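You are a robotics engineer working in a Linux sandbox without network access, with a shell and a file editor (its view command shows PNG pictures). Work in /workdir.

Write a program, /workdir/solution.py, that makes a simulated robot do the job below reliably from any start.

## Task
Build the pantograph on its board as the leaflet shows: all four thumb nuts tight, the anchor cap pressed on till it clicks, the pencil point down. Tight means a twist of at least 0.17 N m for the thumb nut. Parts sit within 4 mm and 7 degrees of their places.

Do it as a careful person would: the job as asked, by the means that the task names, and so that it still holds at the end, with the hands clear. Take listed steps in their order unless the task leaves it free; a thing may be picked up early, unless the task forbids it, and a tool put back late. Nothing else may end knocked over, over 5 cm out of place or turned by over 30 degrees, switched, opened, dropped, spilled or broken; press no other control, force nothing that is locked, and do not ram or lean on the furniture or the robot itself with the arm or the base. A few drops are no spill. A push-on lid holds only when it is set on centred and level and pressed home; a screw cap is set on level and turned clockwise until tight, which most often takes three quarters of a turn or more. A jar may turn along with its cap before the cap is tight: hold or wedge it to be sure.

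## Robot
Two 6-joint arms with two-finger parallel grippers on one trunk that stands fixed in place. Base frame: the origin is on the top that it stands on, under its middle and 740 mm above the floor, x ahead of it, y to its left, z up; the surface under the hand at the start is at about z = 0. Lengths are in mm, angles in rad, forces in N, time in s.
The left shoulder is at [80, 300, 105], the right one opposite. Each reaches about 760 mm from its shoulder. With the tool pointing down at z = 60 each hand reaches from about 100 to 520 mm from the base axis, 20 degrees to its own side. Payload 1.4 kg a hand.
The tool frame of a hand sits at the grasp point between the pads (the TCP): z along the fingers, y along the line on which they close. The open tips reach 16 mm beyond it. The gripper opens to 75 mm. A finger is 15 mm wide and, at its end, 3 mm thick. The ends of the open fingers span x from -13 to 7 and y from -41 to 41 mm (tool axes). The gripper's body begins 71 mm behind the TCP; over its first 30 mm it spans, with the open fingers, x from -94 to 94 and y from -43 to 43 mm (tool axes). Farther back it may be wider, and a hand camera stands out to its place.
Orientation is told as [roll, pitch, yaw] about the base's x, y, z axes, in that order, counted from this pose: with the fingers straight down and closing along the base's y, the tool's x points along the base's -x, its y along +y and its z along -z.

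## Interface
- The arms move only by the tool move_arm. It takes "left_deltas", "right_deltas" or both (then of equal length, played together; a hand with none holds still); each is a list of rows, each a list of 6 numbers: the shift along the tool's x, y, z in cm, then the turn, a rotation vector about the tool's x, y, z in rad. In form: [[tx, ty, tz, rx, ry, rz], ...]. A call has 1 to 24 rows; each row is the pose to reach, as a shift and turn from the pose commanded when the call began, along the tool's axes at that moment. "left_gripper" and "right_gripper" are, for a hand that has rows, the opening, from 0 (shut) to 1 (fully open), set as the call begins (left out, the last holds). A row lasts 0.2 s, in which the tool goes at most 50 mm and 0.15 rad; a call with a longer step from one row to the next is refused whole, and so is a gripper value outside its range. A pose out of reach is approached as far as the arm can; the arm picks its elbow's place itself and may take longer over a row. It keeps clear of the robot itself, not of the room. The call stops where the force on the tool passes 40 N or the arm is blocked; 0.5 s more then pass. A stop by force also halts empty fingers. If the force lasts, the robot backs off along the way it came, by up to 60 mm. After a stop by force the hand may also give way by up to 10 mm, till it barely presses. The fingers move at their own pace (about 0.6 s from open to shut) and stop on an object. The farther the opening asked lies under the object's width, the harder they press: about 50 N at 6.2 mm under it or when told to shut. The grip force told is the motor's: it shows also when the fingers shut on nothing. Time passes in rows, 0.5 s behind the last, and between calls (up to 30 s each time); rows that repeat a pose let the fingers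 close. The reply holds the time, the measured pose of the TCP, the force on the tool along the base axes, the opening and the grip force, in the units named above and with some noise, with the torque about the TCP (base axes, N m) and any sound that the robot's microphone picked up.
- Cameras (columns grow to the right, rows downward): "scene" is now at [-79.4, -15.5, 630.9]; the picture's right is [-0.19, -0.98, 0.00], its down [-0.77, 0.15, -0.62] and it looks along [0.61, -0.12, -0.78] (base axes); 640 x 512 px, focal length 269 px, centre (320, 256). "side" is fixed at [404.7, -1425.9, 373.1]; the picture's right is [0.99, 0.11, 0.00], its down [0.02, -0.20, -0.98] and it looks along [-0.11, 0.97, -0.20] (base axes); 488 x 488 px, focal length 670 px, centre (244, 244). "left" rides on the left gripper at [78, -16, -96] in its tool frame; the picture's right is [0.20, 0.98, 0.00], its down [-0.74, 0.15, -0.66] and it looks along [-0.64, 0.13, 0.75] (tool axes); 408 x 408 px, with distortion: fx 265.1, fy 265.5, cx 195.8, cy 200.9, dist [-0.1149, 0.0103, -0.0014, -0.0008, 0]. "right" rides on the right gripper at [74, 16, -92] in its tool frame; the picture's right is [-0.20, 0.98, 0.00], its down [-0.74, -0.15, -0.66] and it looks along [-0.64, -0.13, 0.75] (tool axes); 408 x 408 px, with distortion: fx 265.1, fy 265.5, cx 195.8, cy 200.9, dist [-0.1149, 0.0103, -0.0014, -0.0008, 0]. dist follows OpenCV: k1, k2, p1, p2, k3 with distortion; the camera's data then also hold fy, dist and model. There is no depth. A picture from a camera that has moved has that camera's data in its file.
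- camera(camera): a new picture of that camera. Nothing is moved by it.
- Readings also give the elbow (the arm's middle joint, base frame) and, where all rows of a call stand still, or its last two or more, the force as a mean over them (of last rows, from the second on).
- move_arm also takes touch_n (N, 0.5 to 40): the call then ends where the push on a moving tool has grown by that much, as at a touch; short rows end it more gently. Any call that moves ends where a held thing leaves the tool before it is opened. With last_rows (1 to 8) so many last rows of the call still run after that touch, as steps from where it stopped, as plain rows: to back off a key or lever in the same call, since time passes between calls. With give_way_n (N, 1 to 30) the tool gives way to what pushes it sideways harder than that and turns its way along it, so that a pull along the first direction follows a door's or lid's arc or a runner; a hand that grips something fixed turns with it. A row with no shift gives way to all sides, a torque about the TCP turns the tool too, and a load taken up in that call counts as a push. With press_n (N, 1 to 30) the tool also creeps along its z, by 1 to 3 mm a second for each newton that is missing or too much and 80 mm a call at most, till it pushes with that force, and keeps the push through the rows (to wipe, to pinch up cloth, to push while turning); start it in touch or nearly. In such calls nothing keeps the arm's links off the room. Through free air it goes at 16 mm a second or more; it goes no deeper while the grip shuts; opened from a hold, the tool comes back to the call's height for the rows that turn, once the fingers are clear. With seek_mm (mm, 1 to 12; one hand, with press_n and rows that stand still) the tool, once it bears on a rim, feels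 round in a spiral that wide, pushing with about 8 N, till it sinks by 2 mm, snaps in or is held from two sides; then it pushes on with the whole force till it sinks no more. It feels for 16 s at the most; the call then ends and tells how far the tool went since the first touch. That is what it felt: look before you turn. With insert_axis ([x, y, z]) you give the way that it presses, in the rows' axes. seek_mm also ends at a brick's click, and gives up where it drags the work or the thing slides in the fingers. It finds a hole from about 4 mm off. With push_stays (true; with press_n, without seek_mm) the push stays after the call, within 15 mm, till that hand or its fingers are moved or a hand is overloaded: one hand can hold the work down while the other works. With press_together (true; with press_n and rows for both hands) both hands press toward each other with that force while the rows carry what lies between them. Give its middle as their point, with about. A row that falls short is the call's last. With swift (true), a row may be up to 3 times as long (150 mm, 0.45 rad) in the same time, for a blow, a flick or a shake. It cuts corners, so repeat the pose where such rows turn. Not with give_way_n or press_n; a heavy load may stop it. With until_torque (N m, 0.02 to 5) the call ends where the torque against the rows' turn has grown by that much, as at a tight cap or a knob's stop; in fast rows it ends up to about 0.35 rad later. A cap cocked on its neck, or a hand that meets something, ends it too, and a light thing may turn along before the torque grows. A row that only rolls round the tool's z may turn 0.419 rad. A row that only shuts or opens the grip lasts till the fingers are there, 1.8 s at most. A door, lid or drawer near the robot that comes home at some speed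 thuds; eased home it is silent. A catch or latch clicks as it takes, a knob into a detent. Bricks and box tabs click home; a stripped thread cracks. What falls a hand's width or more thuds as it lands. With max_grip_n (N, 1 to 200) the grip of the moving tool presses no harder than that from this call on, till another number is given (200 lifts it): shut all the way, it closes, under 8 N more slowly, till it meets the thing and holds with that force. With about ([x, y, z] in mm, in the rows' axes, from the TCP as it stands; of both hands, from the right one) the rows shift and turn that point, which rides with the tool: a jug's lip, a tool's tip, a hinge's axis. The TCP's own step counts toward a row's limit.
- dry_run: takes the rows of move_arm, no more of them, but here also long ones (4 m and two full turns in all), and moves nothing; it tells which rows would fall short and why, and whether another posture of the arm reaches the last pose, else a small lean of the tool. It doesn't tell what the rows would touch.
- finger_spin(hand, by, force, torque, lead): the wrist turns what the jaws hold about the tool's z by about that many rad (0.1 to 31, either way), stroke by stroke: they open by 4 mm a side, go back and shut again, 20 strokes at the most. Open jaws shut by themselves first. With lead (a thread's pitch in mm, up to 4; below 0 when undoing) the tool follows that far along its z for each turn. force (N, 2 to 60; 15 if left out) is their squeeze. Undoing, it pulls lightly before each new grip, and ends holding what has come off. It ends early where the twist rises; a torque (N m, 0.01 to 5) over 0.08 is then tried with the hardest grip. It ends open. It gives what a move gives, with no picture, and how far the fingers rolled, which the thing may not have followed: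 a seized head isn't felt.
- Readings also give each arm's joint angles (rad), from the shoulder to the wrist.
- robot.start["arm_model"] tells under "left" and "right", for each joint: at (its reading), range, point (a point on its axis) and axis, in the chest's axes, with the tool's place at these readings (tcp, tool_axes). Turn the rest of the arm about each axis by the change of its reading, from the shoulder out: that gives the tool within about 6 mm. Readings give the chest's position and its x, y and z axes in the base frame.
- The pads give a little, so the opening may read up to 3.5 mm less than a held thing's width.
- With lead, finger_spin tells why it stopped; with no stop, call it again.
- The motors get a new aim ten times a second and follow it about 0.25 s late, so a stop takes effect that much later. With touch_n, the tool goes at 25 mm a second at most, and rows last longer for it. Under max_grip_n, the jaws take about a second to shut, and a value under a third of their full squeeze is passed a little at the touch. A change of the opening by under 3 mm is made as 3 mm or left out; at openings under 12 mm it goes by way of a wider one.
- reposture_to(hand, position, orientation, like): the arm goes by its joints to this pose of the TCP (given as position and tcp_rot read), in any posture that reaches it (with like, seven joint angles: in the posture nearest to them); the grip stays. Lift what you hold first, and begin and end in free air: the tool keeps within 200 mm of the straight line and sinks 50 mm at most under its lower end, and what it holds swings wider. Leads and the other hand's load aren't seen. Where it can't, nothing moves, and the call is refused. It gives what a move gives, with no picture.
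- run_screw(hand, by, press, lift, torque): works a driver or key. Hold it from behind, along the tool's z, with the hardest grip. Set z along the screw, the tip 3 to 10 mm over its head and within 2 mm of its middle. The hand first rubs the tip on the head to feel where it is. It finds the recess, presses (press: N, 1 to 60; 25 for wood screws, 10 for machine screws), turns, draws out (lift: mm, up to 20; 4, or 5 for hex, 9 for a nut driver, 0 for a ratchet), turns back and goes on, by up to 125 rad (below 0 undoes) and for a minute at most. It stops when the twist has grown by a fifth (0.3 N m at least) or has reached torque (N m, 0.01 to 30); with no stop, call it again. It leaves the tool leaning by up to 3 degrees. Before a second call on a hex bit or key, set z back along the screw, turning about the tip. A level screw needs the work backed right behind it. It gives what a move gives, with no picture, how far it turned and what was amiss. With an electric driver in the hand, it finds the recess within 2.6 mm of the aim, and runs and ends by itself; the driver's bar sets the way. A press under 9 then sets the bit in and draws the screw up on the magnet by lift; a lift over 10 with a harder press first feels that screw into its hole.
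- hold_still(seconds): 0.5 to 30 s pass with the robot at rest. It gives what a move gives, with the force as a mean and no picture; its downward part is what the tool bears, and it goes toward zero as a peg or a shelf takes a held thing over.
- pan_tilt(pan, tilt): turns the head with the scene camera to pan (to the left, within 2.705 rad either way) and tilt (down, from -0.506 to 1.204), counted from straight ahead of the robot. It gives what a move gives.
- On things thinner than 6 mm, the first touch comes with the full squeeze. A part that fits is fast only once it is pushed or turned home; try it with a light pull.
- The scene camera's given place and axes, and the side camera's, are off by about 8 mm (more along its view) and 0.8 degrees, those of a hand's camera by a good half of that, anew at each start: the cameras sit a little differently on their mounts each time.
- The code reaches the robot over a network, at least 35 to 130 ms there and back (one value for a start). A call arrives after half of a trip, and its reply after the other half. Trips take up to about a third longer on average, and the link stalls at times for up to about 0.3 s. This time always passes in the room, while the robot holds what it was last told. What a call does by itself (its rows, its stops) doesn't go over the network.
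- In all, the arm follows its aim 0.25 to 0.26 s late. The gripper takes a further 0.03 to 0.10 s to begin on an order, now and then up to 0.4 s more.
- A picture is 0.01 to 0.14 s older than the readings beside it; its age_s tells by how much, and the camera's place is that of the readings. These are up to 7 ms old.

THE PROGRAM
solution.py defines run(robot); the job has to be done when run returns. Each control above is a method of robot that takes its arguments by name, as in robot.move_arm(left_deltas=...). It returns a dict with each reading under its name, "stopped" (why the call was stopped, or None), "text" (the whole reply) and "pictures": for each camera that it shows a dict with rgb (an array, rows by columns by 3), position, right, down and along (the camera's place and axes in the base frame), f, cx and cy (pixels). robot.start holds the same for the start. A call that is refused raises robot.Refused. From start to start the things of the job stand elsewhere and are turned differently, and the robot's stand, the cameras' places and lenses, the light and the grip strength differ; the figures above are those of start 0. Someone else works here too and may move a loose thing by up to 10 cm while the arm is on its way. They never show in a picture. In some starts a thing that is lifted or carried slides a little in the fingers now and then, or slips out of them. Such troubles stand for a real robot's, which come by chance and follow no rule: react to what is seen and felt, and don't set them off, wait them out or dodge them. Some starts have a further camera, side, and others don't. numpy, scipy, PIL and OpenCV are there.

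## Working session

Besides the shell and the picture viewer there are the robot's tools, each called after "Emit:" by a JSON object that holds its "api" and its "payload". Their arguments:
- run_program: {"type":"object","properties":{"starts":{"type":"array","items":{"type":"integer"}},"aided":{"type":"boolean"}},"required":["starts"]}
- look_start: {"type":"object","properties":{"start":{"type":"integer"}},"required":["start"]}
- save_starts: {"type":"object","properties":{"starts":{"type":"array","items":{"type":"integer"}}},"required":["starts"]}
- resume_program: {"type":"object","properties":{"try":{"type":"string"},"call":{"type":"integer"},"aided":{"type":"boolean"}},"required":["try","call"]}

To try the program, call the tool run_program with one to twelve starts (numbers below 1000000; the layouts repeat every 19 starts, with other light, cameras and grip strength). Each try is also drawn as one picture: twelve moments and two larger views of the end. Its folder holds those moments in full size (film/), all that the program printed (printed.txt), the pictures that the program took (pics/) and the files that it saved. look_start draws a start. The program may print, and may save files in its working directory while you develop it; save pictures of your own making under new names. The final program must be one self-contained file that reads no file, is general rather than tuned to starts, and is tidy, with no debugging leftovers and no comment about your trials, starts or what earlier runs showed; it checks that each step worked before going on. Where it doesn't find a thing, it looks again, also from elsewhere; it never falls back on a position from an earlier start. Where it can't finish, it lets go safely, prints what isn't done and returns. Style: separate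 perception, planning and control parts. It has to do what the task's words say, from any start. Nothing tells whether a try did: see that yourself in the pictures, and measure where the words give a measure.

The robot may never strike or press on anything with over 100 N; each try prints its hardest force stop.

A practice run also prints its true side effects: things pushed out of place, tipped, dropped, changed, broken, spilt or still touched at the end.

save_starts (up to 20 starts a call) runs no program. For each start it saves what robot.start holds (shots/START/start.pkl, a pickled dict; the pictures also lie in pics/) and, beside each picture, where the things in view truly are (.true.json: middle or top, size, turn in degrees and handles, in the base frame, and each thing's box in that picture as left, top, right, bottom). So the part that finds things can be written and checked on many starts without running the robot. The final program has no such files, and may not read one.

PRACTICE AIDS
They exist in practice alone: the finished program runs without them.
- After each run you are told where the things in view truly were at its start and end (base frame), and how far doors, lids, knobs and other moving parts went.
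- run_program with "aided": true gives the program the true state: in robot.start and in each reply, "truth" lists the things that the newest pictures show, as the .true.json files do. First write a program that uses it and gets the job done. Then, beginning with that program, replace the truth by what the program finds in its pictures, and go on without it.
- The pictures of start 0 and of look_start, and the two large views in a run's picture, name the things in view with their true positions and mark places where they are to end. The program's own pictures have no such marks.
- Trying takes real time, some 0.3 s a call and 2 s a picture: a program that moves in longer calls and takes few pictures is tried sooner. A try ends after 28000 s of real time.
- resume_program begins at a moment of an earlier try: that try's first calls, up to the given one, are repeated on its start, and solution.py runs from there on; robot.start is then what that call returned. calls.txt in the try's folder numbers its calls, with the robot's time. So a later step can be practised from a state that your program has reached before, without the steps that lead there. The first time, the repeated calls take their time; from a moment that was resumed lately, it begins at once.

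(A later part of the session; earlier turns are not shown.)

Emit:
{"api": "run_program", "payload": {"starts": [57,58,61,63,64,65,67,68,70,72,73,75], "aided": true}}

```text
start 57: the program ran to its end; ended at 2494 s after 1305 calls; force stops 0; side effects: none; picture: runs/039_start57/film.png
truly, at the start (base frame, mm): pantograph board middle [283.0, -66.0, 23.0], turned -91.0 degrees; pivot middle [316.0, -304.0, 34.0], turned -92.0 degrees; pivot middle [241.0, -516.0, 21.0], turned 125.0 degrees; pivot middle [430.0, -395.0, 21.0], turned 118.0 degrees; tracer pivot middle [310.0, -472.0, 34.0], turned -92.0 degrees; plain long bar middle [411.0, 268.0, 30.0], turned -93.0 degrees; socket bar middle [355.0, 271.0, 37.0], turned -93.0 degrees; short bar middle [299.0, 273.0, 30.0], turned -93.0 degrees; short bar middle [243.0, 276.0, 30.0], turned -93.0 degrees; thick pencil middle [383.0, -419.0, 44.0], turned -92.0 degrees; thumb nut middle [216.0, -283.0, 25.0], turned -111.0 degrees; thumb nut middle [436.0, -316.0, 7.0], turned 166.0 degrees; thumb nut middle [363.0, -542.0, 7.0], turned 155.0 degrees; thumb nut middle [391.0, -468.0, 25.0], turned -6.0 degrees; anchor cap middle [280.0, -427.0, 27.0], turned -166.0 degrees; bar board middle [327.0, 272.0, 13.0], turned -93.0 degrees
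truly, at the end (base frame, mm): pantograph board middle [283.0, -66.0, 23.0], turned -91.0 degrees; pivot middle [288.0, 1.0, 32.0], turned -37.0 degrees; pivot middle [355.0, -67.0, 32.0], turned -157.0 degrees; pivot middle [287.0, -134.0, 32.0], turned 145.0 degrees; tracer pivot middle [221.0, -66.0, 32.0], turned 24.0 degrees; plain long bar middle [288.0, 1.0, 33.0], turned -45.0 degrees; socket bar middle [287.0, -134.0, 48.0], turned -135.0 degrees; short bar middle [254.0, -100.0, 33.0], turned -46.0 degrees; short bar middle [254.0, -32.0, 41.0], turned -135.0 degrees; thick pencil middle [220.0, -201.0, 60.0], turned -120.0 degrees; thumb nut middle [355.0, -67.0, 52.0], turned 48.0 degrees; thumb nut middle [221.0, -66.0, 52.0], turned -71.0 degrees; thumb nut middle [287.0, -134.0, 52.0], turned -9.0 degrees; thumb nut middle [288.0, 1.0, 52.0], turned 130.0 degrees; anchor cap middle [222.0, 69.0, 46.0], turned -38.0 degrees; blue drape middle [315.0, 513.0, 18.0], its own corners [[281.0, 526.0, 1.0], [216.0, 453.0, 19.0], [374.0, 501.0, 1.0], [335.0, 597.0, 1.0]], 28% lying open
98 DONE pivot in the left pocket 0
151 DONE pivot in the top pocket 0
209 DONE pivot in the right pocket 0
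260 DONE pivot in the tracer pocket 0
328 DONE plain long bar from the anchor to the top place 0
388 DONE short bar from the tracer to the right place 0
462 DONE socket bar from the top to the pencil place 0
509 DONE short bar from the left to the tracer place 0
934 DONE thumb nut on the left pivot 0
1327 DONE thumb nut on the top pivot 0
1532 SETBACK no clear way for the right hand
1950 DONE thumb nut on the right pivot 1
1985 SETBACK the grip has missed
2368 DONE thumb nut on the tracer pivot 1
2426 DONE anchor cap 0
2485 DONE pencil in its socket 0

start 58: the program ran to its end; ended at 2635 s after 1418 calls; force stops 0; side effects: none; picture: runs/039_start58/film.png
truly, at the start (base frame, mm): pantograph board middle [308.0, 78.0, 23.0], turned -85.0 degrees; pivot middle [205.0, -164.0, 21.0], turned 120.0 degrees; pivot middle [330.0, -207.0, 34.0], turned -90.0 degrees; pivot middle [449.0, -206.0, 21.0], turned 113.0 degrees; tracer pivot middle [360.0, -371.0, 21.0], turned -146.0 degrees; plain long bar middle [358.0, 426.0, 30.0], turned -81.0 degrees; socket bar middle [303.0, 418.0, 37.0], turned -81.0 degrees; short bar middle [247.0, 409.0, 30.0], turned -81.0 degrees; short bar middle [192.0, 401.0, 30.0], turned -81.0 degrees; thick pencil middle [401.0, -264.0, 44.0], turned -90.0 degrees; thumb nut middle [363.0, -169.0, 25.0], turned -20.0 degrees; thumb nut middle [255.0, -207.0, 25.0], turned -90.0 degrees; thumb nut middle [294.0, -297.0, 25.0], turned 95.0 degrees; thumb nut middle [414.0, -362.0, 12.0], turned -179.0 degrees; anchor cap middle [208.0, -361.0, 9.0], turned -47.0 degrees; bar board middle [275.0, 413.0, 13.0], turned -81.0 degrees
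truly, at the end (base frame, mm): pantograph board middle [308.0, 78.0, 23.0], turned -85.0 degrees; pivot middle [380.0, 84.0, 32.0], turned 149.0 degrees; pivot middle [307.0, 145.0, 32.0], turned 89.0 degrees; tracer pivot middle [246.0, 72.0, 32.0], turned -151.0 degrees; plain long bar middle [307.0, 145.0, 33.0], turned 140.0 degrees; socket bar middle [318.0, 12.0, 48.0], turned -130.0 degrees; short bar middle [282.0, 42.0, 33.0], turned 140.0 degrees; short bar middle [277.0, 108.0, 41.0], turned 50.0 degrees; thick pencil middle [257.0, -60.0, 60.0], turned -57.0 degrees; thumb nut middle [319.0, 11.0, 52.0], turned 69.0 degrees; thumb nut middle [380.0, 84.0, 52.0], turned -11.0 degrees; thumb nut middle [307.0, 145.0, 52.0], turned -167.0 degrees; thumb nut middle [246.0, 72.0, 52.0], turned 70.0 degrees; anchor cap middle [234.0, 206.0, 46.0], turned 74.0 degrees; blue drape middle [315.0, 663.0, 18.0], its own corners [[281.0, 676.0, 1.0], [216.0, 603.0, 19.0], [374.0, 651.0, 1.0], [335.0, 747.0, 1.0]], 28% lying open; bar board middle [275.0, 413.0, 13.0], turned -81.0 degrees
105 NOT IN black pivot
133 DONE pivot in the left pocket 0
183 DONE pivot in the top pocket 0
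236 DONE pivot in the right pocket 0
294 DONE pivot in the tracer pocket 0
359 DONE plain long bar from the anchor to the top place 0
411 DONE short bar from the tracer to the right place 0
464 DONE socket bar from the top to the pencil place 0
544 DONE short bar from the left to the tracer place 0
978 DONE thumb nut on the left pivot 0
1436 DONE thumb nut on the top pivot 0
1864 DONE thumb nut on the right pivot 0
1911 SETBACK the right arm was stopped: stopped in row 19 (right hand): the held thing left the tool; the commanded pose is
2318 DONE thumb nut on the tracer pivot 1
2448 SETBACK no clear way for the left hand
2553 DONE anchor cap 1
2625 DONE pencil in its socket 0

start 61: the program ran to its end; ended at 2630 s after 1442 calls; force stops 0; side effects: none; picture: runs/039_start61/film.png
truly, at the start (base frame, mm): pantograph board middle [362.0, 131.0, 23.0], turned -92.0 degrees; pivot middle [380.0, -101.0, 34.0], turned -90.0 degrees; pivot middle [495.0, -199.0, 21.0], turned 45.0 degrees; pivot middle [315.0, -315.0, 21.0], turned 69.0 degrees; tracer pivot middle [267.0, -315.0, 21.0], turned 19.0 degrees; plain long bar middle [407.0, 470.0, 30.0], turned -83.0 degrees; socket bar middle [352.0, 463.0, 37.0], turned -83.0 degrees; short bar middle [296.0, 456.0, 30.0], turned -83.0 degrees; short bar middle [241.0, 450.0, 30.0], turned -83.0 degrees; thick pencil middle [451.0, -214.0, 44.0], turned -90.0 degrees; thumb nut middle [234.0, -99.0, 7.0], turned 142.0 degrees; thumb nut middle [411.0, -317.0, 9.0], turned 160.0 degrees; thumb nut middle [343.0, -190.0, 25.0], turned -70.0 degrees; thumb nut middle [483.0, -149.0, 25.0], turned 76.0 degrees; anchor cap middle [419.0, -248.0, 27.0], turned 1.0 degrees; bar board middle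 [324.0, 460.0, 13.0], turned -83.0 degrees
truly, at the end (base frame, mm): pantograph board middle [362.0, 131.0, 23.0], turned -92.0 degrees; pivot middle [369.0, 198.0, 32.0], turned 83.0 degrees; pivot middle [365.0, 64.0, 32.0], turned 84.0 degrees; pivot middle [434.0, 129.0, 32.0], turned -158.0 degrees; tracer pivot middle [300.0, 134.0, 32.0], turned -157.0 degrees; plain long bar middle [369.0, 198.0, 33.0], turned 133.0 degrees; socket bar middle [365.0, 64.0, 48.0], turned -137.0 degrees; short bar middle [335.0, 166.0, 41.0], turned -137.0 degrees; short bar middle [332.0, 99.0, 33.0], turned 133.0 degrees; thick pencil middle [296.0, 0.0, 60.0], turned -37.0 degrees; thumb nut middle [365.0, 64.0, 52.0], turned 167.0 degrees; thumb nut middle [300.0, 134.0, 52.0], turned 109.0 degrees; thumb nut middle [369.0, 198.0, 52.0], turned 11.0 degrees; thumb nut middle [434.0, 129.0, 52.0], turned -49.0 degrees; anchor cap middle [304.0, 268.0, 46.0], turned 106.0 degrees; bar board middle [324.0, 460.0, 13.0], turned -83.0 degrees
126 DONE pivot in the left pocket 0
252 DONE pivot in the top pocket 0
337 DONE pivot in the right pocket 0
396 DONE pivot in the tracer pocket 0
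466 DONE plain long bar from the anchor to the top place 0
517 DONE short bar from the tracer to the right place 0
567 DONE socket bar from the top to the pencil place 0
616 DONE short bar from the left to the tracer place 0
1014 DONE thumb nut on the left pivot 0
1495 DONE thumb nut on the top pivot 0
1874 DONE thumb nut on the right pivot 0
1960 NOT IN thumb nut
1975 NOT IN thumb nut
1990 NOT IN thumb nut
2000 NOT IN thumb nut
2012 NOT IN thumb nut
2025 NOT IN thumb nut
2028 SETBACK the thumb nut does not go in
2422 DONE thumb nut on the tracer pivot 1
2548 DONE anchor cap 0
2619 DONE pencil in its socket 0

start 63: the program ran to its end; ended at 2411 s after 1267 calls; force stops 0; side effects: none; picture: runs/039_start63/film.png
truly, at the start (base frame, mm): pantograph board middle [351.0, -64.0, 23.0], turned -95.0 degrees; pivot middle [388.0, -316.0, 34.0], turned -92.0 degrees; pivot middle [386.0, -372.0, 34.0], turned -92.0 degrees; pivot middle [384.0, -428.0, 34.0], turned -92.0 degrees; tracer pivot middle [382.0, -484.0, 34.0], turned -92.0 degrees; plain long bar middle [465.0, 284.0, 30.0], turned -91.0 degrees; socket bar middle [409.0, 285.0, 37.0], turned -91.0 degrees; short bar middle [353.0, 286.0, 30.0], turned -91.0 degrees; short bar middle [297.0, 287.0, 30.0], turned -91.0 degrees; thick pencil middle [455.0, -431.0, 44.0], turned -92.0 degrees; thumb nut middle [254.0, -323.0, 7.0], turned -159.0 degrees; thumb nut middle [268.0, -511.0, 25.0], turned 125.0 degrees; thumb nut middle [507.0, -379.0, 7.0], turned 77.0 degrees; thumb nut middle [383.0, -550.0, 7.0], turned 132.0 degrees; anchor cap middle [352.0, -428.0, 27.0], turned 96.0 degrees; bar board middle [381.0, 285.0, 13.0], turned -91.0 degrees
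truly, at the end (base frame, mm): pantograph board middle [351.0, -64.0, 23.0], turned -95.0 degrees; pivot middle [423.0, -71.0, 32.0], turned 19.0 degrees; pivot middle [350.0, -132.0, 32.0], turned -41.0 degrees; pivot middle [361.0, 2.0, 32.0], turned 25.0 degrees; tracer pivot middle [289.0, -59.0, 32.0], turned -41.0 degrees; plain long bar middle [361.0, 2.0, 33.0], turned -50.0 degrees; socket bar middle [350.0, -132.0, 48.0], turned -140.0 degrees; short bar middle [325.0, -28.0, 41.0], turned 40.0 degrees; short bar middle [320.0, -95.0, 33.0], turned -50.0 degrees; thick pencil middle [278.0, -193.0, 60.0], turned -50.0 degrees; thumb nut middle [361.0, 2.0, 52.0], turned -34.0 degrees; thumb nut middle [423.0, -71.0, 52.0], turned -100.0 degrees; thumb nut middle [289.0, -59.0, 52.0], turned 155.0 degrees; thumb nut middle [350.0, -132.0, 52.0], turned 66.0 degrees; anchor cap middle [301.0, 75.0, 46.0], turned -115.0 degrees; blue drape middle [365.0, 513.0, 18.0], its own corners [[331.0, 526.0, 1.0], [266.0, 453.0, 19.0], [424.0, 501.0, 1.0], [385.0, 597.0, 1.0]], 28% lying open
104 DONE pivot in the left pocket 0
152 DONE pivot in the top pocket 0
206 DONE pivot in the right pocket 0
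254 DONE pivot in the tracer pocket 0
331 DONE plain long bar from the anchor to the top place 0
392 DONE short bar from the tracer to the right place 0
516 DONE socket bar from the top to the pencil place 0
584 DONE short bar from the left to the tracer place 0
990 DONE thumb nut on the left pivot 0
1385 DONE thumb nut on the top pivot 0
1835 DONE thumb nut on the right pivot 0
2212 DONE thumb nut on the tracer pivot 0
2338 DONE anchor cap 0
2402 DONE pencil in its socket 0

start 64: the program ran to its end; ended at 562 s after 318 calls; force stops 0; side effects: none; picture: runs/039_start64/film.png
truly, at the start (base frame, mm): pantograph board middle [312.0, -22.0, 23.0], turned -93.0 degrees; pivot middle [330.0, -251.0, 34.0], turned -90.0 degrees; pivot middle [450.0, -433.0, 21.0], turned 37.0 degrees; pivot middle [330.0, -363.0, 34.0], turned -90.0 degrees; tracer pivot middle [323.0, -465.0, 21.0], turned -166.0 degrees; plain long bar middle [381.0, 326.0, 30.0], turned -86.0 degrees; socket bar middle [325.0, 322.0, 37.0], turned -86.0 degrees; short bar middle [269.0, 319.0, 30.0], turned -86.0 degrees; short bar middle [213.0, 315.0, 30.0], turned -86.0 degrees; thick pencil middle [401.0, -364.0, 44.0], turned -90.0 degrees; thumb nut middle [289.0, -263.0, 25.0], turned 20.0 degrees; thumb nut middle [228.0, -324.0, 25.0], turned -88.0 degrees; thumb nut middle [351.0, -310.0, 25.0], turned -148.0 degrees; thumb nut middle [387.0, -452.0, 25.0], turned 59.0 degrees; anchor cap middle [403.0, -399.0, 27.0], turned 140.0 degrees; pivot board middle [325.0, -335.0, 20.0], turned -90.0 degrees
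truly, at the end (base frame, mm): pantograph board middle [312.0, -22.0, 23.0], turned -93.0 degrees; pivot middle [314.0, -90.0, 32.0], turned -33.0 degrees; pivot middle [320.0, 44.0, 32.0], turned 87.0 degrees; pivot middle [384.0, -26.0, 32.0], turned -92.0 degrees; tracer pivot middle [250.0, -20.0, 32.0], turned -93.0 degrees; plain long bar middle [320.0, 44.0, 33.0], turned 132.0 degrees; socket bar middle [325.0, 322.0, 37.0], turned -86.0 degrees; short bar middle [269.0, 319.0, 30.0], turned -86.0 degrees; short bar middle [283.0, -54.0, 33.0], turned 132.0 degrees; thick pencil middle [401.0, -363.0, 44.0], turned -90.0 degrees; thumb nut middle [289.0, -263.0, 25.0], turned 21.0 degrees; thumb nut middle [228.0, -324.0, 25.0], turned -88.0 degrees; thumb nut middle [351.0, -310.0, 25.0], turned -147.0 degrees; thumb nut middle [387.0, -452.0, 25.0], turned 59.0 degrees; anchor cap middle [403.0, -399.0, 27.0], turned 140.0 degrees; blue drape middle [315.0, 563.0, 18.0], its own corners [[281.0, 576.0, 1.0], [216.0, 503.0, 19.0], [374.0, 551.0, 1.0], [335.0, 647.0, 1.0]], 28% lying open
120 DONE pivot in the left pocket 0
167 DONE pivot in the top pocket 0
214 DONE pivot in the right pocket 0
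264 DONE pivot in the tracer pocket 0
339 DONE plain long bar from the anchor to the top place 0
394 DONE short bar from the tracer to the right place 0
415 SETBACK the socket bar is no longer where it was
440 SETBACK the socket bar is no longer where it was
461 SETBACK the socket bar is no longer where it was
483 SETBACK the socket bar is no longer where it was
508 SETBACK the socket bar is no longer where it was
530 SETBACK the socket bar is no longer where it was
555 SETBACK the socket bar is no longer where it was
Stopped: the socket bar is no longer where it was.
Not done: the socket bar from the top to the pencil place.
Not done: the short bar from the left to the tracer place.
Not done: the thumb nut on the left pivot.
Not done: the thumb nut on the top pivot.
Not done: the thumb nut on the right pivot.
Not done: the thumb nut on the tracer pivot.
Not done: the anchor cap.
Not done: the pencil in its socket.

start 65: the program ran to its end; ended at 2776 s after 1524 calls; force stops 0; side effects: none; picture: runs/039_start65/film.png
truly, at the start (base frame, mm): pantograph board middle [356.0, 82.0, 23.0], turned -87.0 degrees; pivot middle [380.0, -151.0, 34.0], turned -90.0 degrees; pivot middle [380.0, -207.0, 34.0], turned -90.0 degrees; pivot middle [500.0, -271.0, 21.0], turned 109.0 degrees; tracer pivot middle [426.0, -366.0, 21.0], turned 155.0 degrees; plain long bar middle [448.0, 427.0, 30.0], turned -86.0 degrees; socket bar middle [392.0, 423.0, 37.0], turned -86.0 degrees; short bar middle [337.0, 419.0, 30.0], turned -86.0 degrees; short bar middle [281.0, 416.0, 30.0], turned -86.0 degrees; thick pencil middle [451.0, -264.0, 44.0], turned -90.0 degrees; thumb nut middle [228.0, -132.0, 7.0], turned 119.0 degrees; thumb nut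 middle [283.0, -344.0, 25.0], turned 172.0 degrees; thumb nut middle [304.0, -207.0, 25.0], turned -172.0 degrees; thumb nut middle [497.0, -350.0, 10.0], turned 171.0 degrees; anchor cap middle [478.0, -204.0, 27.0], turned -176.0 degrees; pivot board middle [375.0, -235.0, 20.0], turned -90.0 degrees
truly, at the end (base frame, mm): pantograph board middle [356.0, 82.0, 23.0], turned -87.0 degrees; pivot middle [428.0, 87.0, 32.0], turned -93.0 degrees; pivot middle [357.0, 150.0, 32.0], turned -32.0 degrees; pivot middle [365.0, 16.0, 32.0], turned 147.0 degrees; tracer pivot middle [294.0, 79.0, 32.0], turned -32.0 degrees; plain long bar middle [357.0, 150.0, 33.0], turned 139.0 degrees; socket bar middle [365.0, 16.0, 48.0], turned -132.0 degrees; short bar middle [326.0, 114.0, 41.0], turned -131.0 degrees; short bar middle [330.0, 47.0, 33.0], turned 138.0 degrees; thick pencil middle [303.0, -55.0, 60.0], turned -53.0 degrees; thumb nut middle [365.0, 16.0, 52.0], turned 71.0 degrees; thumb nut middle [428.0, 87.0, 52.0], turned 5.0 degrees; thumb nut middle [357.0, 150.0, 52.0], turned -21.0 degrees; thumb nut middle [294.0, 79.0, 52.0], turned -53.0 degrees; anchor cap middle [286.0, 213.0, 46.0], turned -8.0 degrees; blue drape middle [365.0, 663.0, 18.0], its own corners [[331.0, 676.0, 1.0], [266.0, 603.0, 19.0], [424.0, 651.0, 1.0], [385.0, 747.0, 1.0]], 28% lying open
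106 DONE pivot in the left pocket 0
149 NOT IN black pivot
173 NOT IN black pivot
175 SETBACK the right hand cannot reach
264 DONE pivot in the top pocket 1
351 DONE pivot in the right pocket 0
413 DONE pivot in the tracer pocket 0
494 DONE plain long bar from the anchor to the top place 0
545 DONE short bar from the tracer to the right place 0
598 DONE socket bar from the top to the pencil place 0
647 DONE short bar from the left to the tracer place 0
1073 DONE thumb nut on the left pivot 0
1100 SETBACK the thumb nut is no longer where it was
1578 DONE thumb nut on the top pivot 1
2161 DONE thumb nut on the right pivot 0
2557 DONE thumb nut on the tracer pivot 0
2702 DONE anchor cap 0
2765 DONE pencil in its socket 0

start 67: the program ran to its end; ended at 2485 s after 1266 calls; force stops 0; side effects: none; picture: runs/039_start67/film.png
truly, at the start (base frame, mm): pantograph board middle [301.0, 87.0, 23.0], turned -94.0 degrees; pivot middle [185.0, -158.0, 21.0], turned -46.0 degrees; pivot middle [367.0, -364.0, 21.0], turned -138.0 degrees; pivot middle [330.0, -263.0, 34.0], turned -90.0 degrees; tracer pivot middle [303.0, -365.0, 21.0], turned 57.0 degrees; plain long bar middle [389.0, 418.0, 30.0], turned -92.0 degrees; socket bar middle [333.0, 420.0, 37.0], turned -92.0 degrees; short bar middle [277.0, 422.0, 30.0], turned -92.0 degrees; short bar middle [221.0, 424.0, 30.0], turned -92.0 degrees; thick pencil middle [401.0, -264.0, 44.0], turned -90.0 degrees; thumb nut middle [356.0, -162.0, 25.0], turned -4.0 degrees; thumb nut middle [322.0, -324.0, 25.0], turned 0.0 degrees; thumb nut middle [257.0, -389.0, 7.0], turned 165.0 degrees; thumb nut middle [413.0, -194.0, 25.0], turned -98.0 degrees; anchor cap middle [267.0, -187.0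, 27.0], turned 65.0 degrees; pivot board middle [325.0, -235.0, 20.0], turned -90.0 degrees
truly, at the end (base frame, mm): pantograph board middle [301.0, 87.0, 23.0], turned -94.0 degrees; pivot middle [311.0, 154.0, 32.0], turned 80.0 degrees; pivot middle [302.0, 20.0, 32.0], turned -40.0 degrees; pivot middle [373.0, 82.0, 32.0], turned 140.0 degrees; tracer pivot middle [239.0, 91.0, 32.0], turned -160.0 degrees; plain long bar middle [311.0, 154.0, 33.0], turned 131.0 degrees; socket bar middle [302.0, 20.0, 48.0], turned -139.0 degrees; short bar middle [275.0, 122.0, 41.0], turned -139.0 degrees; short bar middle [271.0, 56.0, 33.0], turned 131.0 degrees; thick pencil middle [231.0, -42.0, 60.0], turned -41.0 degrees; thumb nut middle [311.0, 154.0, 52.0], turned 82.0 degrees; thumb nut middle [302.0, 20.0, 52.0], turned 123.0 degrees; thumb nut middle [239.0, 91.0, 52.0], turned 17.0 degrees; thumb nut middle [373.0, 82.0, 52.0], turned -47.0 degrees; anchor cap middle [248.0, 225.0, 46.0], turned 50.0 degrees; blue drape middle [315.0, 663.0, 18.0], its own corners [[281.0, 676.0, 1.0], [216.0, 603.0, 19.0], [374.0, 651.0, 1.0], [335.0, 747.0, 1.0]], 28% lying open
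133 DONE pivot in the left pocket 0
192 DONE pivot in the top pocket 0
246 DONE pivot in the right pocket 0
297 DONE pivot in the tracer pocket 0
370 DONE plain long bar from the anchor to the top place 0
428 DONE short bar from the tracer to the right place 0
478 DONE socket bar from the top to the pencil place 0
534 DONE short bar from the left to the tracer place 0
946 DONE thumb nut on the left pivot 0
1370 DONE thumb nut on the top pivot 0
1757 DONE thumb nut on the right pivot 0
1779 SETBACK the thumb nut is no longer where it was
1802 SETBACK the thumb nut is no longer where it was
1827 SETBACK the thumb nut is no longer where it was
1853 SETBACK the thumb nut is no longer where it was
2315 DONE thumb nut on the tracer pivot 4
2413 DONE anchor cap 0
2475 DONE pencil in its socket 0

start 68: the program ran to its end; ended at 2316 s after 1263 calls; force stops 0; side effects: none; picture: runs/039_start68/film.png
truly, at the start (base frame, mm): pantograph board middle [334.0, 39.0, 23.0], turned -87.0 degrees; pivot middle [332.0, -193.0, 34.0], turned -91.0 degrees; pivot middle [332.0, -249.0, 34.0], turned -91.0 degrees; pivot middle [331.0, -305.0, 34.0], turned -91.0 degrees; tracer pivot middle [330.0, -361.0, 34.0], turned -91.0 degrees; plain long bar middle [408.0, 386.0, 30.0], turned -90.0 degrees; socket bar middle [352.0, 386.0, 37.0], turned -90.0 degrees; short bar middle [296.0, 386.0, 30.0], turned -90.0 degrees; short bar middle [240.0, 386.0, 30.0], turned -90.0 degrees; thick pencil middle [402.0, -306.0, 44.0], turned -91.0 degrees; thumb nut middle [190.0, -199.0, 7.0], turned -164.0 degrees; thumb nut middle [420.0, -173.0, 25.0], turned 50.0 degrees; thumb nut middle [275.0, -409.0, 7.0], turned 159.0 degrees; thumb nut middle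 [420.0, -361.0, 25.0], turned -164.0 degrees; anchor cap middle [417.0, -267.0, 27.0], turned 76.0 degrees; pivot board middle [326.0, -277.0, 20.0], turned -91.0 degrees
truly, at the end (base frame, mm): pantograph board middle [334.0, 39.0, 23.0], turned -87.0 degrees; pivot middle [406.0, 43.0, 32.0], turned 147.0 degrees; pivot middle [343.0, -28.0, 32.0], turned -93.0 degrees; pivot middle [335.0, 106.0, 32.0], turned -93.0 degrees; tracer pivot middle [272.0, 35.0, 32.0], turned -33.0 degrees; plain long bar middle [335.0, 106.0, 33.0], turned 139.0 degrees; socket bar middle [343.0, -28.0, 48.0], turned -132.0 degrees; short bar middle [304.0, 70.0, 41.0], turned -132.0 degrees; short bar middle [308.0, 4.0, 33.0], turned 138.0 degrees; thick pencil middle [280.0, -98.0, 60.0], turned -22.0 degrees; thumb nut middle [343.0, -28.0, 52.0], turned 169.0 degrees; thumb nut middle [406.0, 43.0, 52.0], turned 100.0 degrees; thumb nut middle [272.0, 35.0, 52.0], turned 2.0 degrees; thumb nut middle [335.0, 106.0, 52.0], turned -89.0 degrees; anchor cap middle [264.0, 169.0, 46.0], turned 64.0 degrees; blue drape middle [315.0, 613.0, 18.0], its own corners [[281.0, 626.0, 1.0], [216.0, 553.0, 19.0], [374.0, 601.0, 1.0], [335.0, 697.0, 1.0]], 28% lying open
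106 DONE pivot in the left pocket 0
155 DONE pivot in the top pocket 0
209 DONE pivot in the right pocket 0
253 DONE pivot in the tracer pocket 0
315 DONE plain long bar from the anchor to the top place 0
369 DONE short bar from the tracer to the right place 0
427 DONE socket bar from the top to the pencil place 0
480 DONE short bar from the left to the tracer place 0
875 DONE thumb nut on the left pivot 0
1302 DONE thumb nut on the top pivot 0
1704 DONE thumb nut on the right pivot 0
2112 DONE thumb nut on the tracer pivot 0
2245 DONE anchor cap 0
2306 DONE pencil in its socket 0

start 70: the program ran to its end; ended at 2524 s after 1322 calls; force stops 0; side effects: none; picture: runs/039_start70/film.png
truly, at the start (base frame, mm): pantograph board middle [337.0, 83.0, 23.0], turned -92.0 degrees; pivot middle [380.0, -151.0, 34.0], turned -90.0 degrees; pivot middle [380.0, -207.0, 34.0], turned -90.0 degrees; pivot middle [380.0, -263.0, 34.0], turned -90.0 degrees; tracer pivot middle [323.0, -369.0, 21.0], turned 94.0 degrees; plain long bar middle [417.0, 436.0, 30.0], turned -86.0 degrees; socket bar middle [361.0, 432.0, 37.0], turned -86.0 degrees; short bar middle [305.0, 428.0, 30.0], turned -86.0 degrees; short bar middle [250.0, 423.0, 30.0], turned -86.0 degrees; thick pencil middle [451.0, -264.0, 44.0], turned -90.0 degrees; thumb nut middle [305.0, -151.0, 25.0], turned -90.0 degrees; thumb nut middle [421.0, -366.0, 9.0], turned -160.0 degrees; thumb nut middle [478.0, -343.0, 25.0], turned 122.0 degrees; thumb nut middle [473.0, -214.0, 25.0], turned 133.0 degrees; anchor cap middle [460.0, -134.0, 27.0], turned -48.0 degrees; pivot board middle [375.0, -235.0, 20.0], turned -90.0 degrees
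truly, at the end (base frame, mm): pantograph board middle [337.0, 83.0, 23.0], turned -92.0 degrees; pivot middle [340.0, 16.0, 32.0], turned 22.0 degrees; pivot middle [410.0, 80.0, 32.0], turned -39.0 degrees; pivot middle [345.0, 150.0, 32.0], turned -38.0 degrees; tracer pivot middle [276.0, 85.0, 32.0], turned -99.0 degrees; plain long bar middle [346.0, 150.0, 33.0], turned 133.0 degrees; socket bar middle [340.0, 16.0, 48.0], turned -138.0 degrees; short bar middle [311.0, 118.0, 41.0], turned -137.0 degrees; short bar middle [308.0, 51.0, 33.0], turned 133.0 degrees; thick pencil middle [270.0, -48.0, 60.0], turned -59.0 degrees; thumb nut middle [345.0, 150.0, 52.0], turned 2.0 degrees; thumb nut middle [276.0, 85.0, 52.0], turned 25.0 degrees; thumb nut middle [340.0, 16.0, 52.0], turned -80.0 degrees; thumb nut middle [410.0, 80.0, 52.0], turned -140.0 degrees; anchor cap middle [281.0, 220.0, 46.0], turned -15.0 degrees; blue drape middle [365.0, 663.0, 18.0], its own corners [[331.0, 676.0, 1.0], [266.0, 603.0, 19.0], [424.0, 651.0, 1.0], [385.0, 747.0, 1.0]], 28% lying open
96 DONE pivot in the left pocket 0
154 DONE pivot in the top pocket 0
208 DONE pivot in the right pocket 0
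263 DONE pivot in the tracer pocket 0
348 DONE plain long bar from the anchor to the top place 0
402 DONE short bar from the tracer to the right place 0
430 SETBACK the left arm was stopped: stopped in row 5 (left hand): the held thing left the tool; the commanded pose is no
494 DONE socket bar from the top to the pencil place 1
552 DONE short bar from the left to the tracer place 0
979 DONE thumb nut on the left pivot 0
1424 DONE thumb nut on the top pivot 0
1453 SETBACK the thumb nut is no longer where it was
1868 DONE thumb nut on the right pivot 1
2272 DONE thumb nut on the tracer pivot 0
2415 DONE anchor cap 0
2513 DONE pencil in its socket 0

start 72: the program ran to its end; ended at 2678 s after 1433 calls; force stops 0; side effects: none; picture: runs/039_start72/film.png
truly, at the start (base frame, mm): pantograph board middle [349.0, 130.0, 23.0], turned -84.0 degrees; pivot middle [373.0, -116.0, 34.0], turned -95.0 degrees; pivot middle [480.0, -240.0, 21.0], turned -56.0 degrees; pivot middle [363.0, -227.0, 34.0], turned -95.0 degrees; tracer pivot middle [358.0, -283.0, 34.0], turned -95.0 degrees; plain long bar middle [437.0, 482.0, 30.0], turned -82.0 degrees; socket bar middle [382.0, 474.0, 37.0], turned -82.0 degrees; short bar middle [326.0, 466.0, 30.0], turned -82.0 degrees; short bar middle [271.0, 458.0, 30.0], turned -82.0 degrees; thick pencil middle [433.0, -234.0, 44.0], turned -95.0 degrees; thumb nut middle [316.0, -88.0, 25.0], turned -144.0 degrees; thumb nut middle [438.0, -147.0, 25.0], turned 53.0 degrees; thumb nut middle [263.0, -227.0, 25.0], turned 149.0 degrees; thumb nut middle [483.0, -195.0, 7.0], turned -114.0 degrees; anchor cap middle [239.0, -320.0, 9.0], turned 167.0 degrees; bar board middle [354.0, 470.0, 13.0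], turned -82.0 degrees
truly, at the end (base frame, mm): pantograph board middle [349.0, 130.0, 23.0], turned -84.0 degrees; pivot middle [421.0, 138.0, 32.0], turned -91.0 degrees; pivot middle [361.0, 64.0, 32.0], turned 149.0 degrees; pivot middle [347.0, 198.0, 32.0], turned 30.0 degrees; tracer pivot middle [287.0, 124.0, 32.0], turned -150.0 degrees; plain long bar middle [348.0, 198.0, 33.0], turned 141.0 degrees; socket bar middle [361.0, 64.0, 48.0], turned -129.0 degrees; short bar middle [317.0, 161.0, 41.0], turned -129.0 degrees; short bar middle [325.0, 94.0, 33.0], turned 141.0 degrees; thick pencil middle [301.0, -9.0, 60.0], turned -39.0 degrees; thumb nut middle [361.0, 64.0, 52.0], turned 31.0 degrees; thumb nut middle [347.0, 197.0, 52.0], turned 145.0 degrees; thumb nut middle [421.0, 138.0, 52.0], turned -53.0 degrees; thumb nut middle [287.0, 124.0, 52.0], turned 43.0 degrees; anchor cap middle [274.0, 258.0, 46.0], turned 73.0 degrees; bar board middle [354.0, 470.0, 13.0], turned -82.0 degrees
160 DONE pivot in the left pocket 0
231 DONE pivot in the top pocket 0
385 DONE pivot in the right pocket 0
434 DONE pivot in the tracer pocket 0
502 DONE plain long bar from the anchor to the top place 0
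557 DONE short bar from the tracer to the right place 0
611 DONE socket bar from the top to the pencil place 0
662 DONE short bar from the left to the tracer place 0
1081 DONE thumb nut on the left pivot 0
1585 DONE thumb nut on the top pivot 0
2017 DONE thumb nut on the right pivot 0
2474 DONE thumb nut on the tracer pivot 0
2606 DONE anchor cap 0
2667 DONE pencil in its socket 0

start 73: the program ran to its end; ended at 2849 s after 1112 calls; force stops 0; side effects: none; picture: runs/039_start73/film.png
truly, at the start (base frame, mm): pantograph board middle [286.0, -16.0, 23.0], turned -88.0 degrees; pivot middle [259.0, -265.0, 34.0], turned -90.0 degrees; pivot middle [376.0, -320.0, 21.0], turned -43.0 degrees; pivot middle [259.0, -377.0, 34.0], turned -90.0 degrees; tracer pivot middle [260.0, -433.0, 34.0], turned -90.0 degrees; plain long bar middle [340.0, 298.0, 30.0], turned -94.0 degrees; socket bar middle [284.0, 302.0, 37.0], turned -94.0 degrees; short bar middle [228.0, 307.0, 30.0], turned -94.0 degrees; short bar middle [172.0, 311.0, 30.0], turned -94.0 degrees; thick pencil middle [330.0, -377.0, 44.0], turned -90.0 degrees; thumb nut middle [302.0, -238.0, 25.0], turned 140.0 degrees; thumb nut middle [223.0, -349.0, 25.0], turned 91.0 degrees; thumb nut middle [376.0, -365.0, 9.0], turned -82.0 degrees; thumb nut middle [222.0, -484.0, 7.0], turned -166.0 degrees; anchor cap middle [316.0, -538.0, 9.0], turned -119.0 degrees; bar board middle [256.0, 305.0, 13.0], turned -94.0 degrees
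truly, at the end (base frame, mm): pantograph board middle [286.0, -16.0, 23.0], turned -88.0 degrees; pivot middle [288.0, 52.0, 32.0], turned -88.0 degrees; pivot middle [359.0, -13.0, 32.0], turned -28.0 degrees; pivot middle [294.0, -82.0, 32.0], turned -28.0 degrees; tracer pivot middle [224.0, -18.0, 32.0], turned 34.0 degrees; plain long bar middle [288.0, 52.0, 33.0], turned 137.0 degrees; socket bar middle [294.0, -83.0, 48.0], turned -133.0 degrees; short bar middle [258.0, -50.0, 33.0], turned 138.0 degrees; short bar middle [179.0, 221.0, 22.0], turned -129.0 degrees; thick pencil middle [330.0, -377.0, 44.0], turned -90.0 degrees; thumb nut middle [302.0, -238.0, 25.0], turned 140.0 degrees; thumb nut middle [223.0, -349.0, 25.0], turned 91.0 degrees; thumb nut middle [376.0, -365.0, 9.0], turned -82.0 degrees; thumb nut middle [222.0, -484.0, 7.0], turned -166.0 degrees; anchor cap middle [316.0, -538.0, 9.0], turned -119.0 degrees; blue drape middle [265.0, 563.0, 18.0], its own corners [[231.0, 576.0, 1.0], [166.0, 503.0, 19.0], [324.0, 551.0, 1.0], [285.0, 647.0, 1.0]], 28% lying open
105 DONE pivot in the left pocket 0
168 DONE pivot in the top pocket 0
223 DONE pivot in the right pocket 0
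276 DONE pivot in the tracer pocket 0
346 DONE plain long bar from the anchor to the top place 0
857 SETBACK the short bar is not found
936 DONE short bar from the tracer to the right place 1
971 SETBACK the left arm was stopped: stopped in row 5 (left hand): the held thing left the tool; the commanded pose is no
1043 DONE socket bar from the top to the pencil place 1
1358 SETBACK the short bar is not found
1609 SETBACK the short bar is not found
1861 SETBACK the short bar is not found
2110 SETBACK the short bar is not found
2354 SETBACK the short bar is not found
2595 SETBACK the short bar is not found
2840 SETBACK the short bar is not found
Stopped: the short bar is not found.
Not done: the short bar from the left to the tracer place.
Not done: the thumb nut on the left pivot.
Not done: the thumb nut on the top pivot.
Not done: the thumb nut on the right pivot.
Not done: the thumb nut on the tracer pivot.
Not done: the anchor cap.
Not done: the pencil in its socket.

start 75: the program ran to its end; ended at 2302 s after 1259 calls; force stops 0; side effects: none; picture: runs/039_start75/film.png
truly, at the start (base frame, mm): pantograph board middle [327.0, 18.0, 23.0], turned -90.0 degrees; pivot middle [380.0, -201.0, 34.0], turned -90.0 degrees; pivot middle [253.0, -396.0, 21.0], turned -158.0 degrees; pivot middle [499.0, -237.0, 21.0], turned 162.0 degrees; tracer pivot middle [380.0, -369.0, 34.0], turned -90.0 degrees; plain long bar middle [431.0, 362.0, 30.0], turned -78.0 degrees; socket bar middle [376.0, 350.0, 37.0], turned -78.0 degrees; short bar middle [321.0, 338.0, 30.0], turned -78.0 degrees; short bar middle [266.0, 326.0, 30.0], turned -78.0 degrees; thick pencil middle [451.0, -314.0, 44.0], turned -90.0 degrees; thumb nut middle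 [297.0, -226.0, 25.0], turned 15.0 degrees; thumb nut middle [425.0, -400.0, 25.0], turned 26.0 degrees; thumb nut middle [292.0, -312.0, 26.0], turned -172.0 degrees; thumb nut middle [483.0, -381.0, 25.0], turned -113.0 degrees; anchor cap middle [376.0, -323.0, 27.0], turned 141.0 degrees; pivot board middle [375.0, -285.0, 20.0], turned -90.0 degrees
truly, at the end (base frame, mm): pantograph board middle [327.0, 18.0, 23.0], turned -90.0 degrees; pivot middle [332.0, -49.0, 32.0], turned -96.0 degrees; pivot middle [332.0, 85.0, 32.0], turned 24.0 degrees; pivot middle [399.0, 19.0, 32.0], turned -156.0 degrees; tracer pivot middle [265.0, 18.0, 32.0], turned -36.0 degrees; plain long bar middle [332.0, 85.0, 33.0], turned -44.0 degrees; socket bar middle [332.0, -49.0, 48.0], turned -135.0 degrees; short bar middle [299.0, -15.0, 33.0], turned -45.0 degrees; short bar middle [299.0, 52.0, 41.0], turned -135.0 degrees; thick pencil middle [265.0, -115.0, 60.0], turned -40.0 degrees; thumb nut middle [399.0, 19.0, 52.0], turned 32.0 degrees; thumb nut middle [332.0, 85.0, 52.0], turned 122.0 degrees; thumb nut middle [332.0, -49.0, 52.0], turned -89.0 degrees; thumb nut middle [265.0, 18.0, 52.0], turned -43.0 degrees; anchor cap middle [264.0, 152.0, 46.0], turned -148.0 degrees; blue drape middle [365.0, 613.0, 18.0], its own corners [[331.0, 626.0, 1.0], [266.0, 553.0, 19.0], [424.0, 601.0, 1.0], [385.0, 697.0, 1.0]], 28% lying open
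102 DONE pivot in the left pocket 0
158 DONE pivot in the top pocket 0
214 DONE pivot in the right pocket 0
256 DONE pivot in the tracer pocket 0
322 DONE plain long bar from the anchor to the top place 0
382 DONE short bar from the tracer to the right place 0
452 DONE socket bar from the top to the pencil place 0
502 DONE short bar from the left to the tracer place 0
907 DONE thumb nut on the left pivot 0
1312 DONE thumb nut on the top pivot 0
1708 DONE thumb nut on the right pivot 0
2110 DONE thumb nut on the tracer pivot 0
2232 DONE anchor cap 0
2292 DONE pencil in its socket 0
```

```bash
cd /workdir/dev; ./lg 039_64 394 465 'zzz' 330 | head -40; grep -h drift ../runs/039_*/log.txt | awk '{print $NF}' | sort -n | awk '{a[NR]=$1} END{print NR, a[int(NR*.5)], a[int(NR*.9)], a[int(NR*.95)]; for(i=NR-25;i<=NR;i++) printf a[i]" "}'
```

```text
 394.3 c245 look 245 l: board 113 q0.92 d0.4/1; !pivot_board 10 q0.75 d0.5/1; !black_pivot 8 q0.68 d0.2/2; black_pivot 9 q0.82 d0.1/1; plain_long_bar 62 q0.92 d0.6/3; short_bar 72 q0.82 d0.8/6
 394.3 c245 SEATED short bar [ 0.21 0.65 -0.12 -3.54 2.28 -0.31] true-est [ 0.7 -0.2] low 29.0/28.7 tilt 0/0
 394.3 c245 CHECKPOINT 245 cpu 53
 394.3 c245 DONE short bar from the tracer to the right place 0
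 394.3 c245 CHECKPOINT 245 cpu 53
 400.1 c248 look 248 l: bar_board 64 q0.98 d0.4/2
 400.1 c248 guesses 4 [1. 0. 1. 0.] 1.00 S0 z25 [((0.95), 0.92)] | 0.93 u3 z24 [((0.95), 0.91)] | 0.23 S0 z26 [((0.4), -0.07)] | 0.15 u5 z20 [((0.41), -0.11)]
 406.9 c250 look 250 l: bar_board 79 q0.99 d0.6/2
 406.9 c250 guesses 4 [2. 1. 2. 0.] 0.97 S0 z25 [((0.95), 0.92), ((0.93), 0.85)] | 0.90 u3 z24 [((0.95), 0.91), ((0.89), 0.86)] | 0.20 S0 z26 [((0.4), -0.07), ((0.4), -0.17)] | 0.15 u10 z13 [((0.41), -0.11), ((0.36), -0.08)]
 410.0 c252 look 252 l: board 38 q0.97 d0.4/2; bar_board 48 q0.95 d0.5/1
 410.0 c252 guesses 4 [2. 2. 2. 1.] 0.93 S0 z25 [((0.95), 0.92), ((0.93), 0.85), ((0.83), 0.71)] | 0.86 u3 z25 [((0.95), 0.91), ((0.89), 0.86), ((0.83), 0.71)] | 0.21 u9 z12 [((0.41), -0.11), ((0.36), -0.08), ((0.2), 0.46)] | 0.10 S0 z26 [((0.4), -0.07), ((0.4), -0.17), ((0.12), -0.44)]
 410.0 c252 ADOPTED socket bar true-est [-0.2 -0.5] low 26.0/26.0 tilt 0/0
 410.0 c252 PLAN socket bar cost 6.2 take 2.3 direct 6.2 left final grip [50.84 0. 15.43] lean -20 q [ 0.23 0.18 0.51 -0.54 -0.33 1.31] [-0.86 0.87 -0.61 -0.19 -0.36 1.52]
 414.7 c254 look 254 l: socket_bar 26 q0.87 d1.3/16; bar_board 73 q0.99 d1.1/4
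 414.7 c254 drift 0.0
 414.7 c254 SETBACK the socket bar is no longer where it was
 422.1 c258 look 258 l: !socket_bar 39 q0.43 d0.6/11; !socket_bar 39 q0.43 d0.6/11; !socket_bar 42 q0.45 d0.4/53; bar_board 85 q0.97 d0.7/2
 422.1 c258 guesses 4 [1. 1. 0. 0.] 0.95 S0 z25 [((0.95), 0.84)] | 0.90 u3 z24 [((0.96), 0.84)] | 0.21 S0 z26 [((0.44), -0.14)] | 0.16 u8 z12 [((0.48), -0.15)]
 428.6 c260 look 260 l: bar_board 65 q0.98 d0.2/1
 428.6 c260 guesses 4 [2. 1. 1. 0.] 0.98 S0 z25 [((0.95), 0.84), ((0.97), 0.93)] | 0.92 u3 z25 [((0.96), 0.84), ((0.97), 0.92)] | 0.20 S0 z26 [((0.44), -0.14), ((0.38), -0.12)] | 0.14 u8 z12 [((0.48), -0.15), ((0.38), -0.13)]
 431.4 c262 look 262 l: bar_board 48 q0.98 d0.4/2; board 61 q0.94 d0.3/0
 431.4 c262 guesses 4 [2. 2. 1. 1.] 0.97 S0 z26 [((0.95), 0.84), ((0.97), 0.93), ((0.95), 0.83)] | 0.91 u2 z25 [((0.96), 0.84), ((0.97), 0.92), ((0.93), 0.83)] | 0.33 S1 z25 [((0.44), -0.14), ((0.38), -0.12), ((0.35), 0.74)] | 0.27 u8 z12 [((0.48), -0.15), ((0.38), -0.13), ((0.29), 0.77)]
 431.4 c262 ADOPTED socket bar true-est [ 0.2 -0.6] low 26.0/26.0 tilt 0/0
 431.4 c262 PLAN socket bar cost 7.2 take 3.3 direct 7.2 left final grip [50.84 0. 15.43] lean -20 q [ 0.23 0.18 0.51 -0.54 -0.33 1.32] [-0.87 0.87 -0.61 -0.19 -0.35 1.52]
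 439.7 c265 look 265 l: socket_bar 26 q0.95 d0.6/6; bar_board 73 q0.99 d0.4/2
 439.7 c265 drift 0.0
 439.7 c265 SETBACK the socket bar is no longer where it was
 446.4 c269 look 269 l: !socket_bar 39 q0.42 d0.4/3; !socket_bar 39 q0.42 d0.4/3; !socket_bar 42 q0.45 d0.3/44; bar_board 79 q0.96 d0.7/2
 446.4 c269 guesses 4 [1. 1. 1. 0.] 0.97 S0 z24 [((0.97), 0.85)] | 0.90 u2 z22 [((0.96), 0.84)] | 0.24 u7 z10 [((0.57), -0.09)] | 0.20 S0 z26 [((0.41), -0.12)]
 452.5 c271 look 271 l: bar_board 59 q0.98 d0.1/1
 452.5 c271 guesses 4 [2. 1. 2. 1.] 0.98 S0 z25 [((0.97), 0.85), ((0.94), 0.93)] | 0.91 u2 z24 [((0.96), 0.84), ((0.94), 0.92)] | 0.20 S0 z26 [((0.41), -0.12), ((0.41), -0.14)] | 0.18 u7 z11 [((0.57), -0.09), ((0.4), -0.14)]
 452.5 c271 ADOPTED socket bar true-est [ 0.3 -0.7] low 26.0/25.6 tilt 0/0
 452.5 c271 PLAN socket bar cost 8.3 take 4.5 direct 8.3 left final grip [50.84 0. 15.43] lean -20 q [ 0.23 0.18 0.51 -0.54 -0.33 1.31] [-0.87 0.87 -0.61 -0.19 -0.35 1.52]
 460.7 c274 look 274 l: socket_bar 36 q0.96 d0.4/3; bar_board 72 q0.99 d0.7/3
 460.7 c274 drift 0.0
 460.7 c274 SETBACK the socket bar is no longer where it was
382 0.3 0.8 0.9
0.9 0.9 0.9 0.9 0.9 0.9 0.9 0.9 0.9 1.0 1.0 1.0 1.0 1.1 1.1 1.1 1.2 1.2 1.2 1.2 1.2 1.3 1.4 1.5 2.0 2.1 
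```

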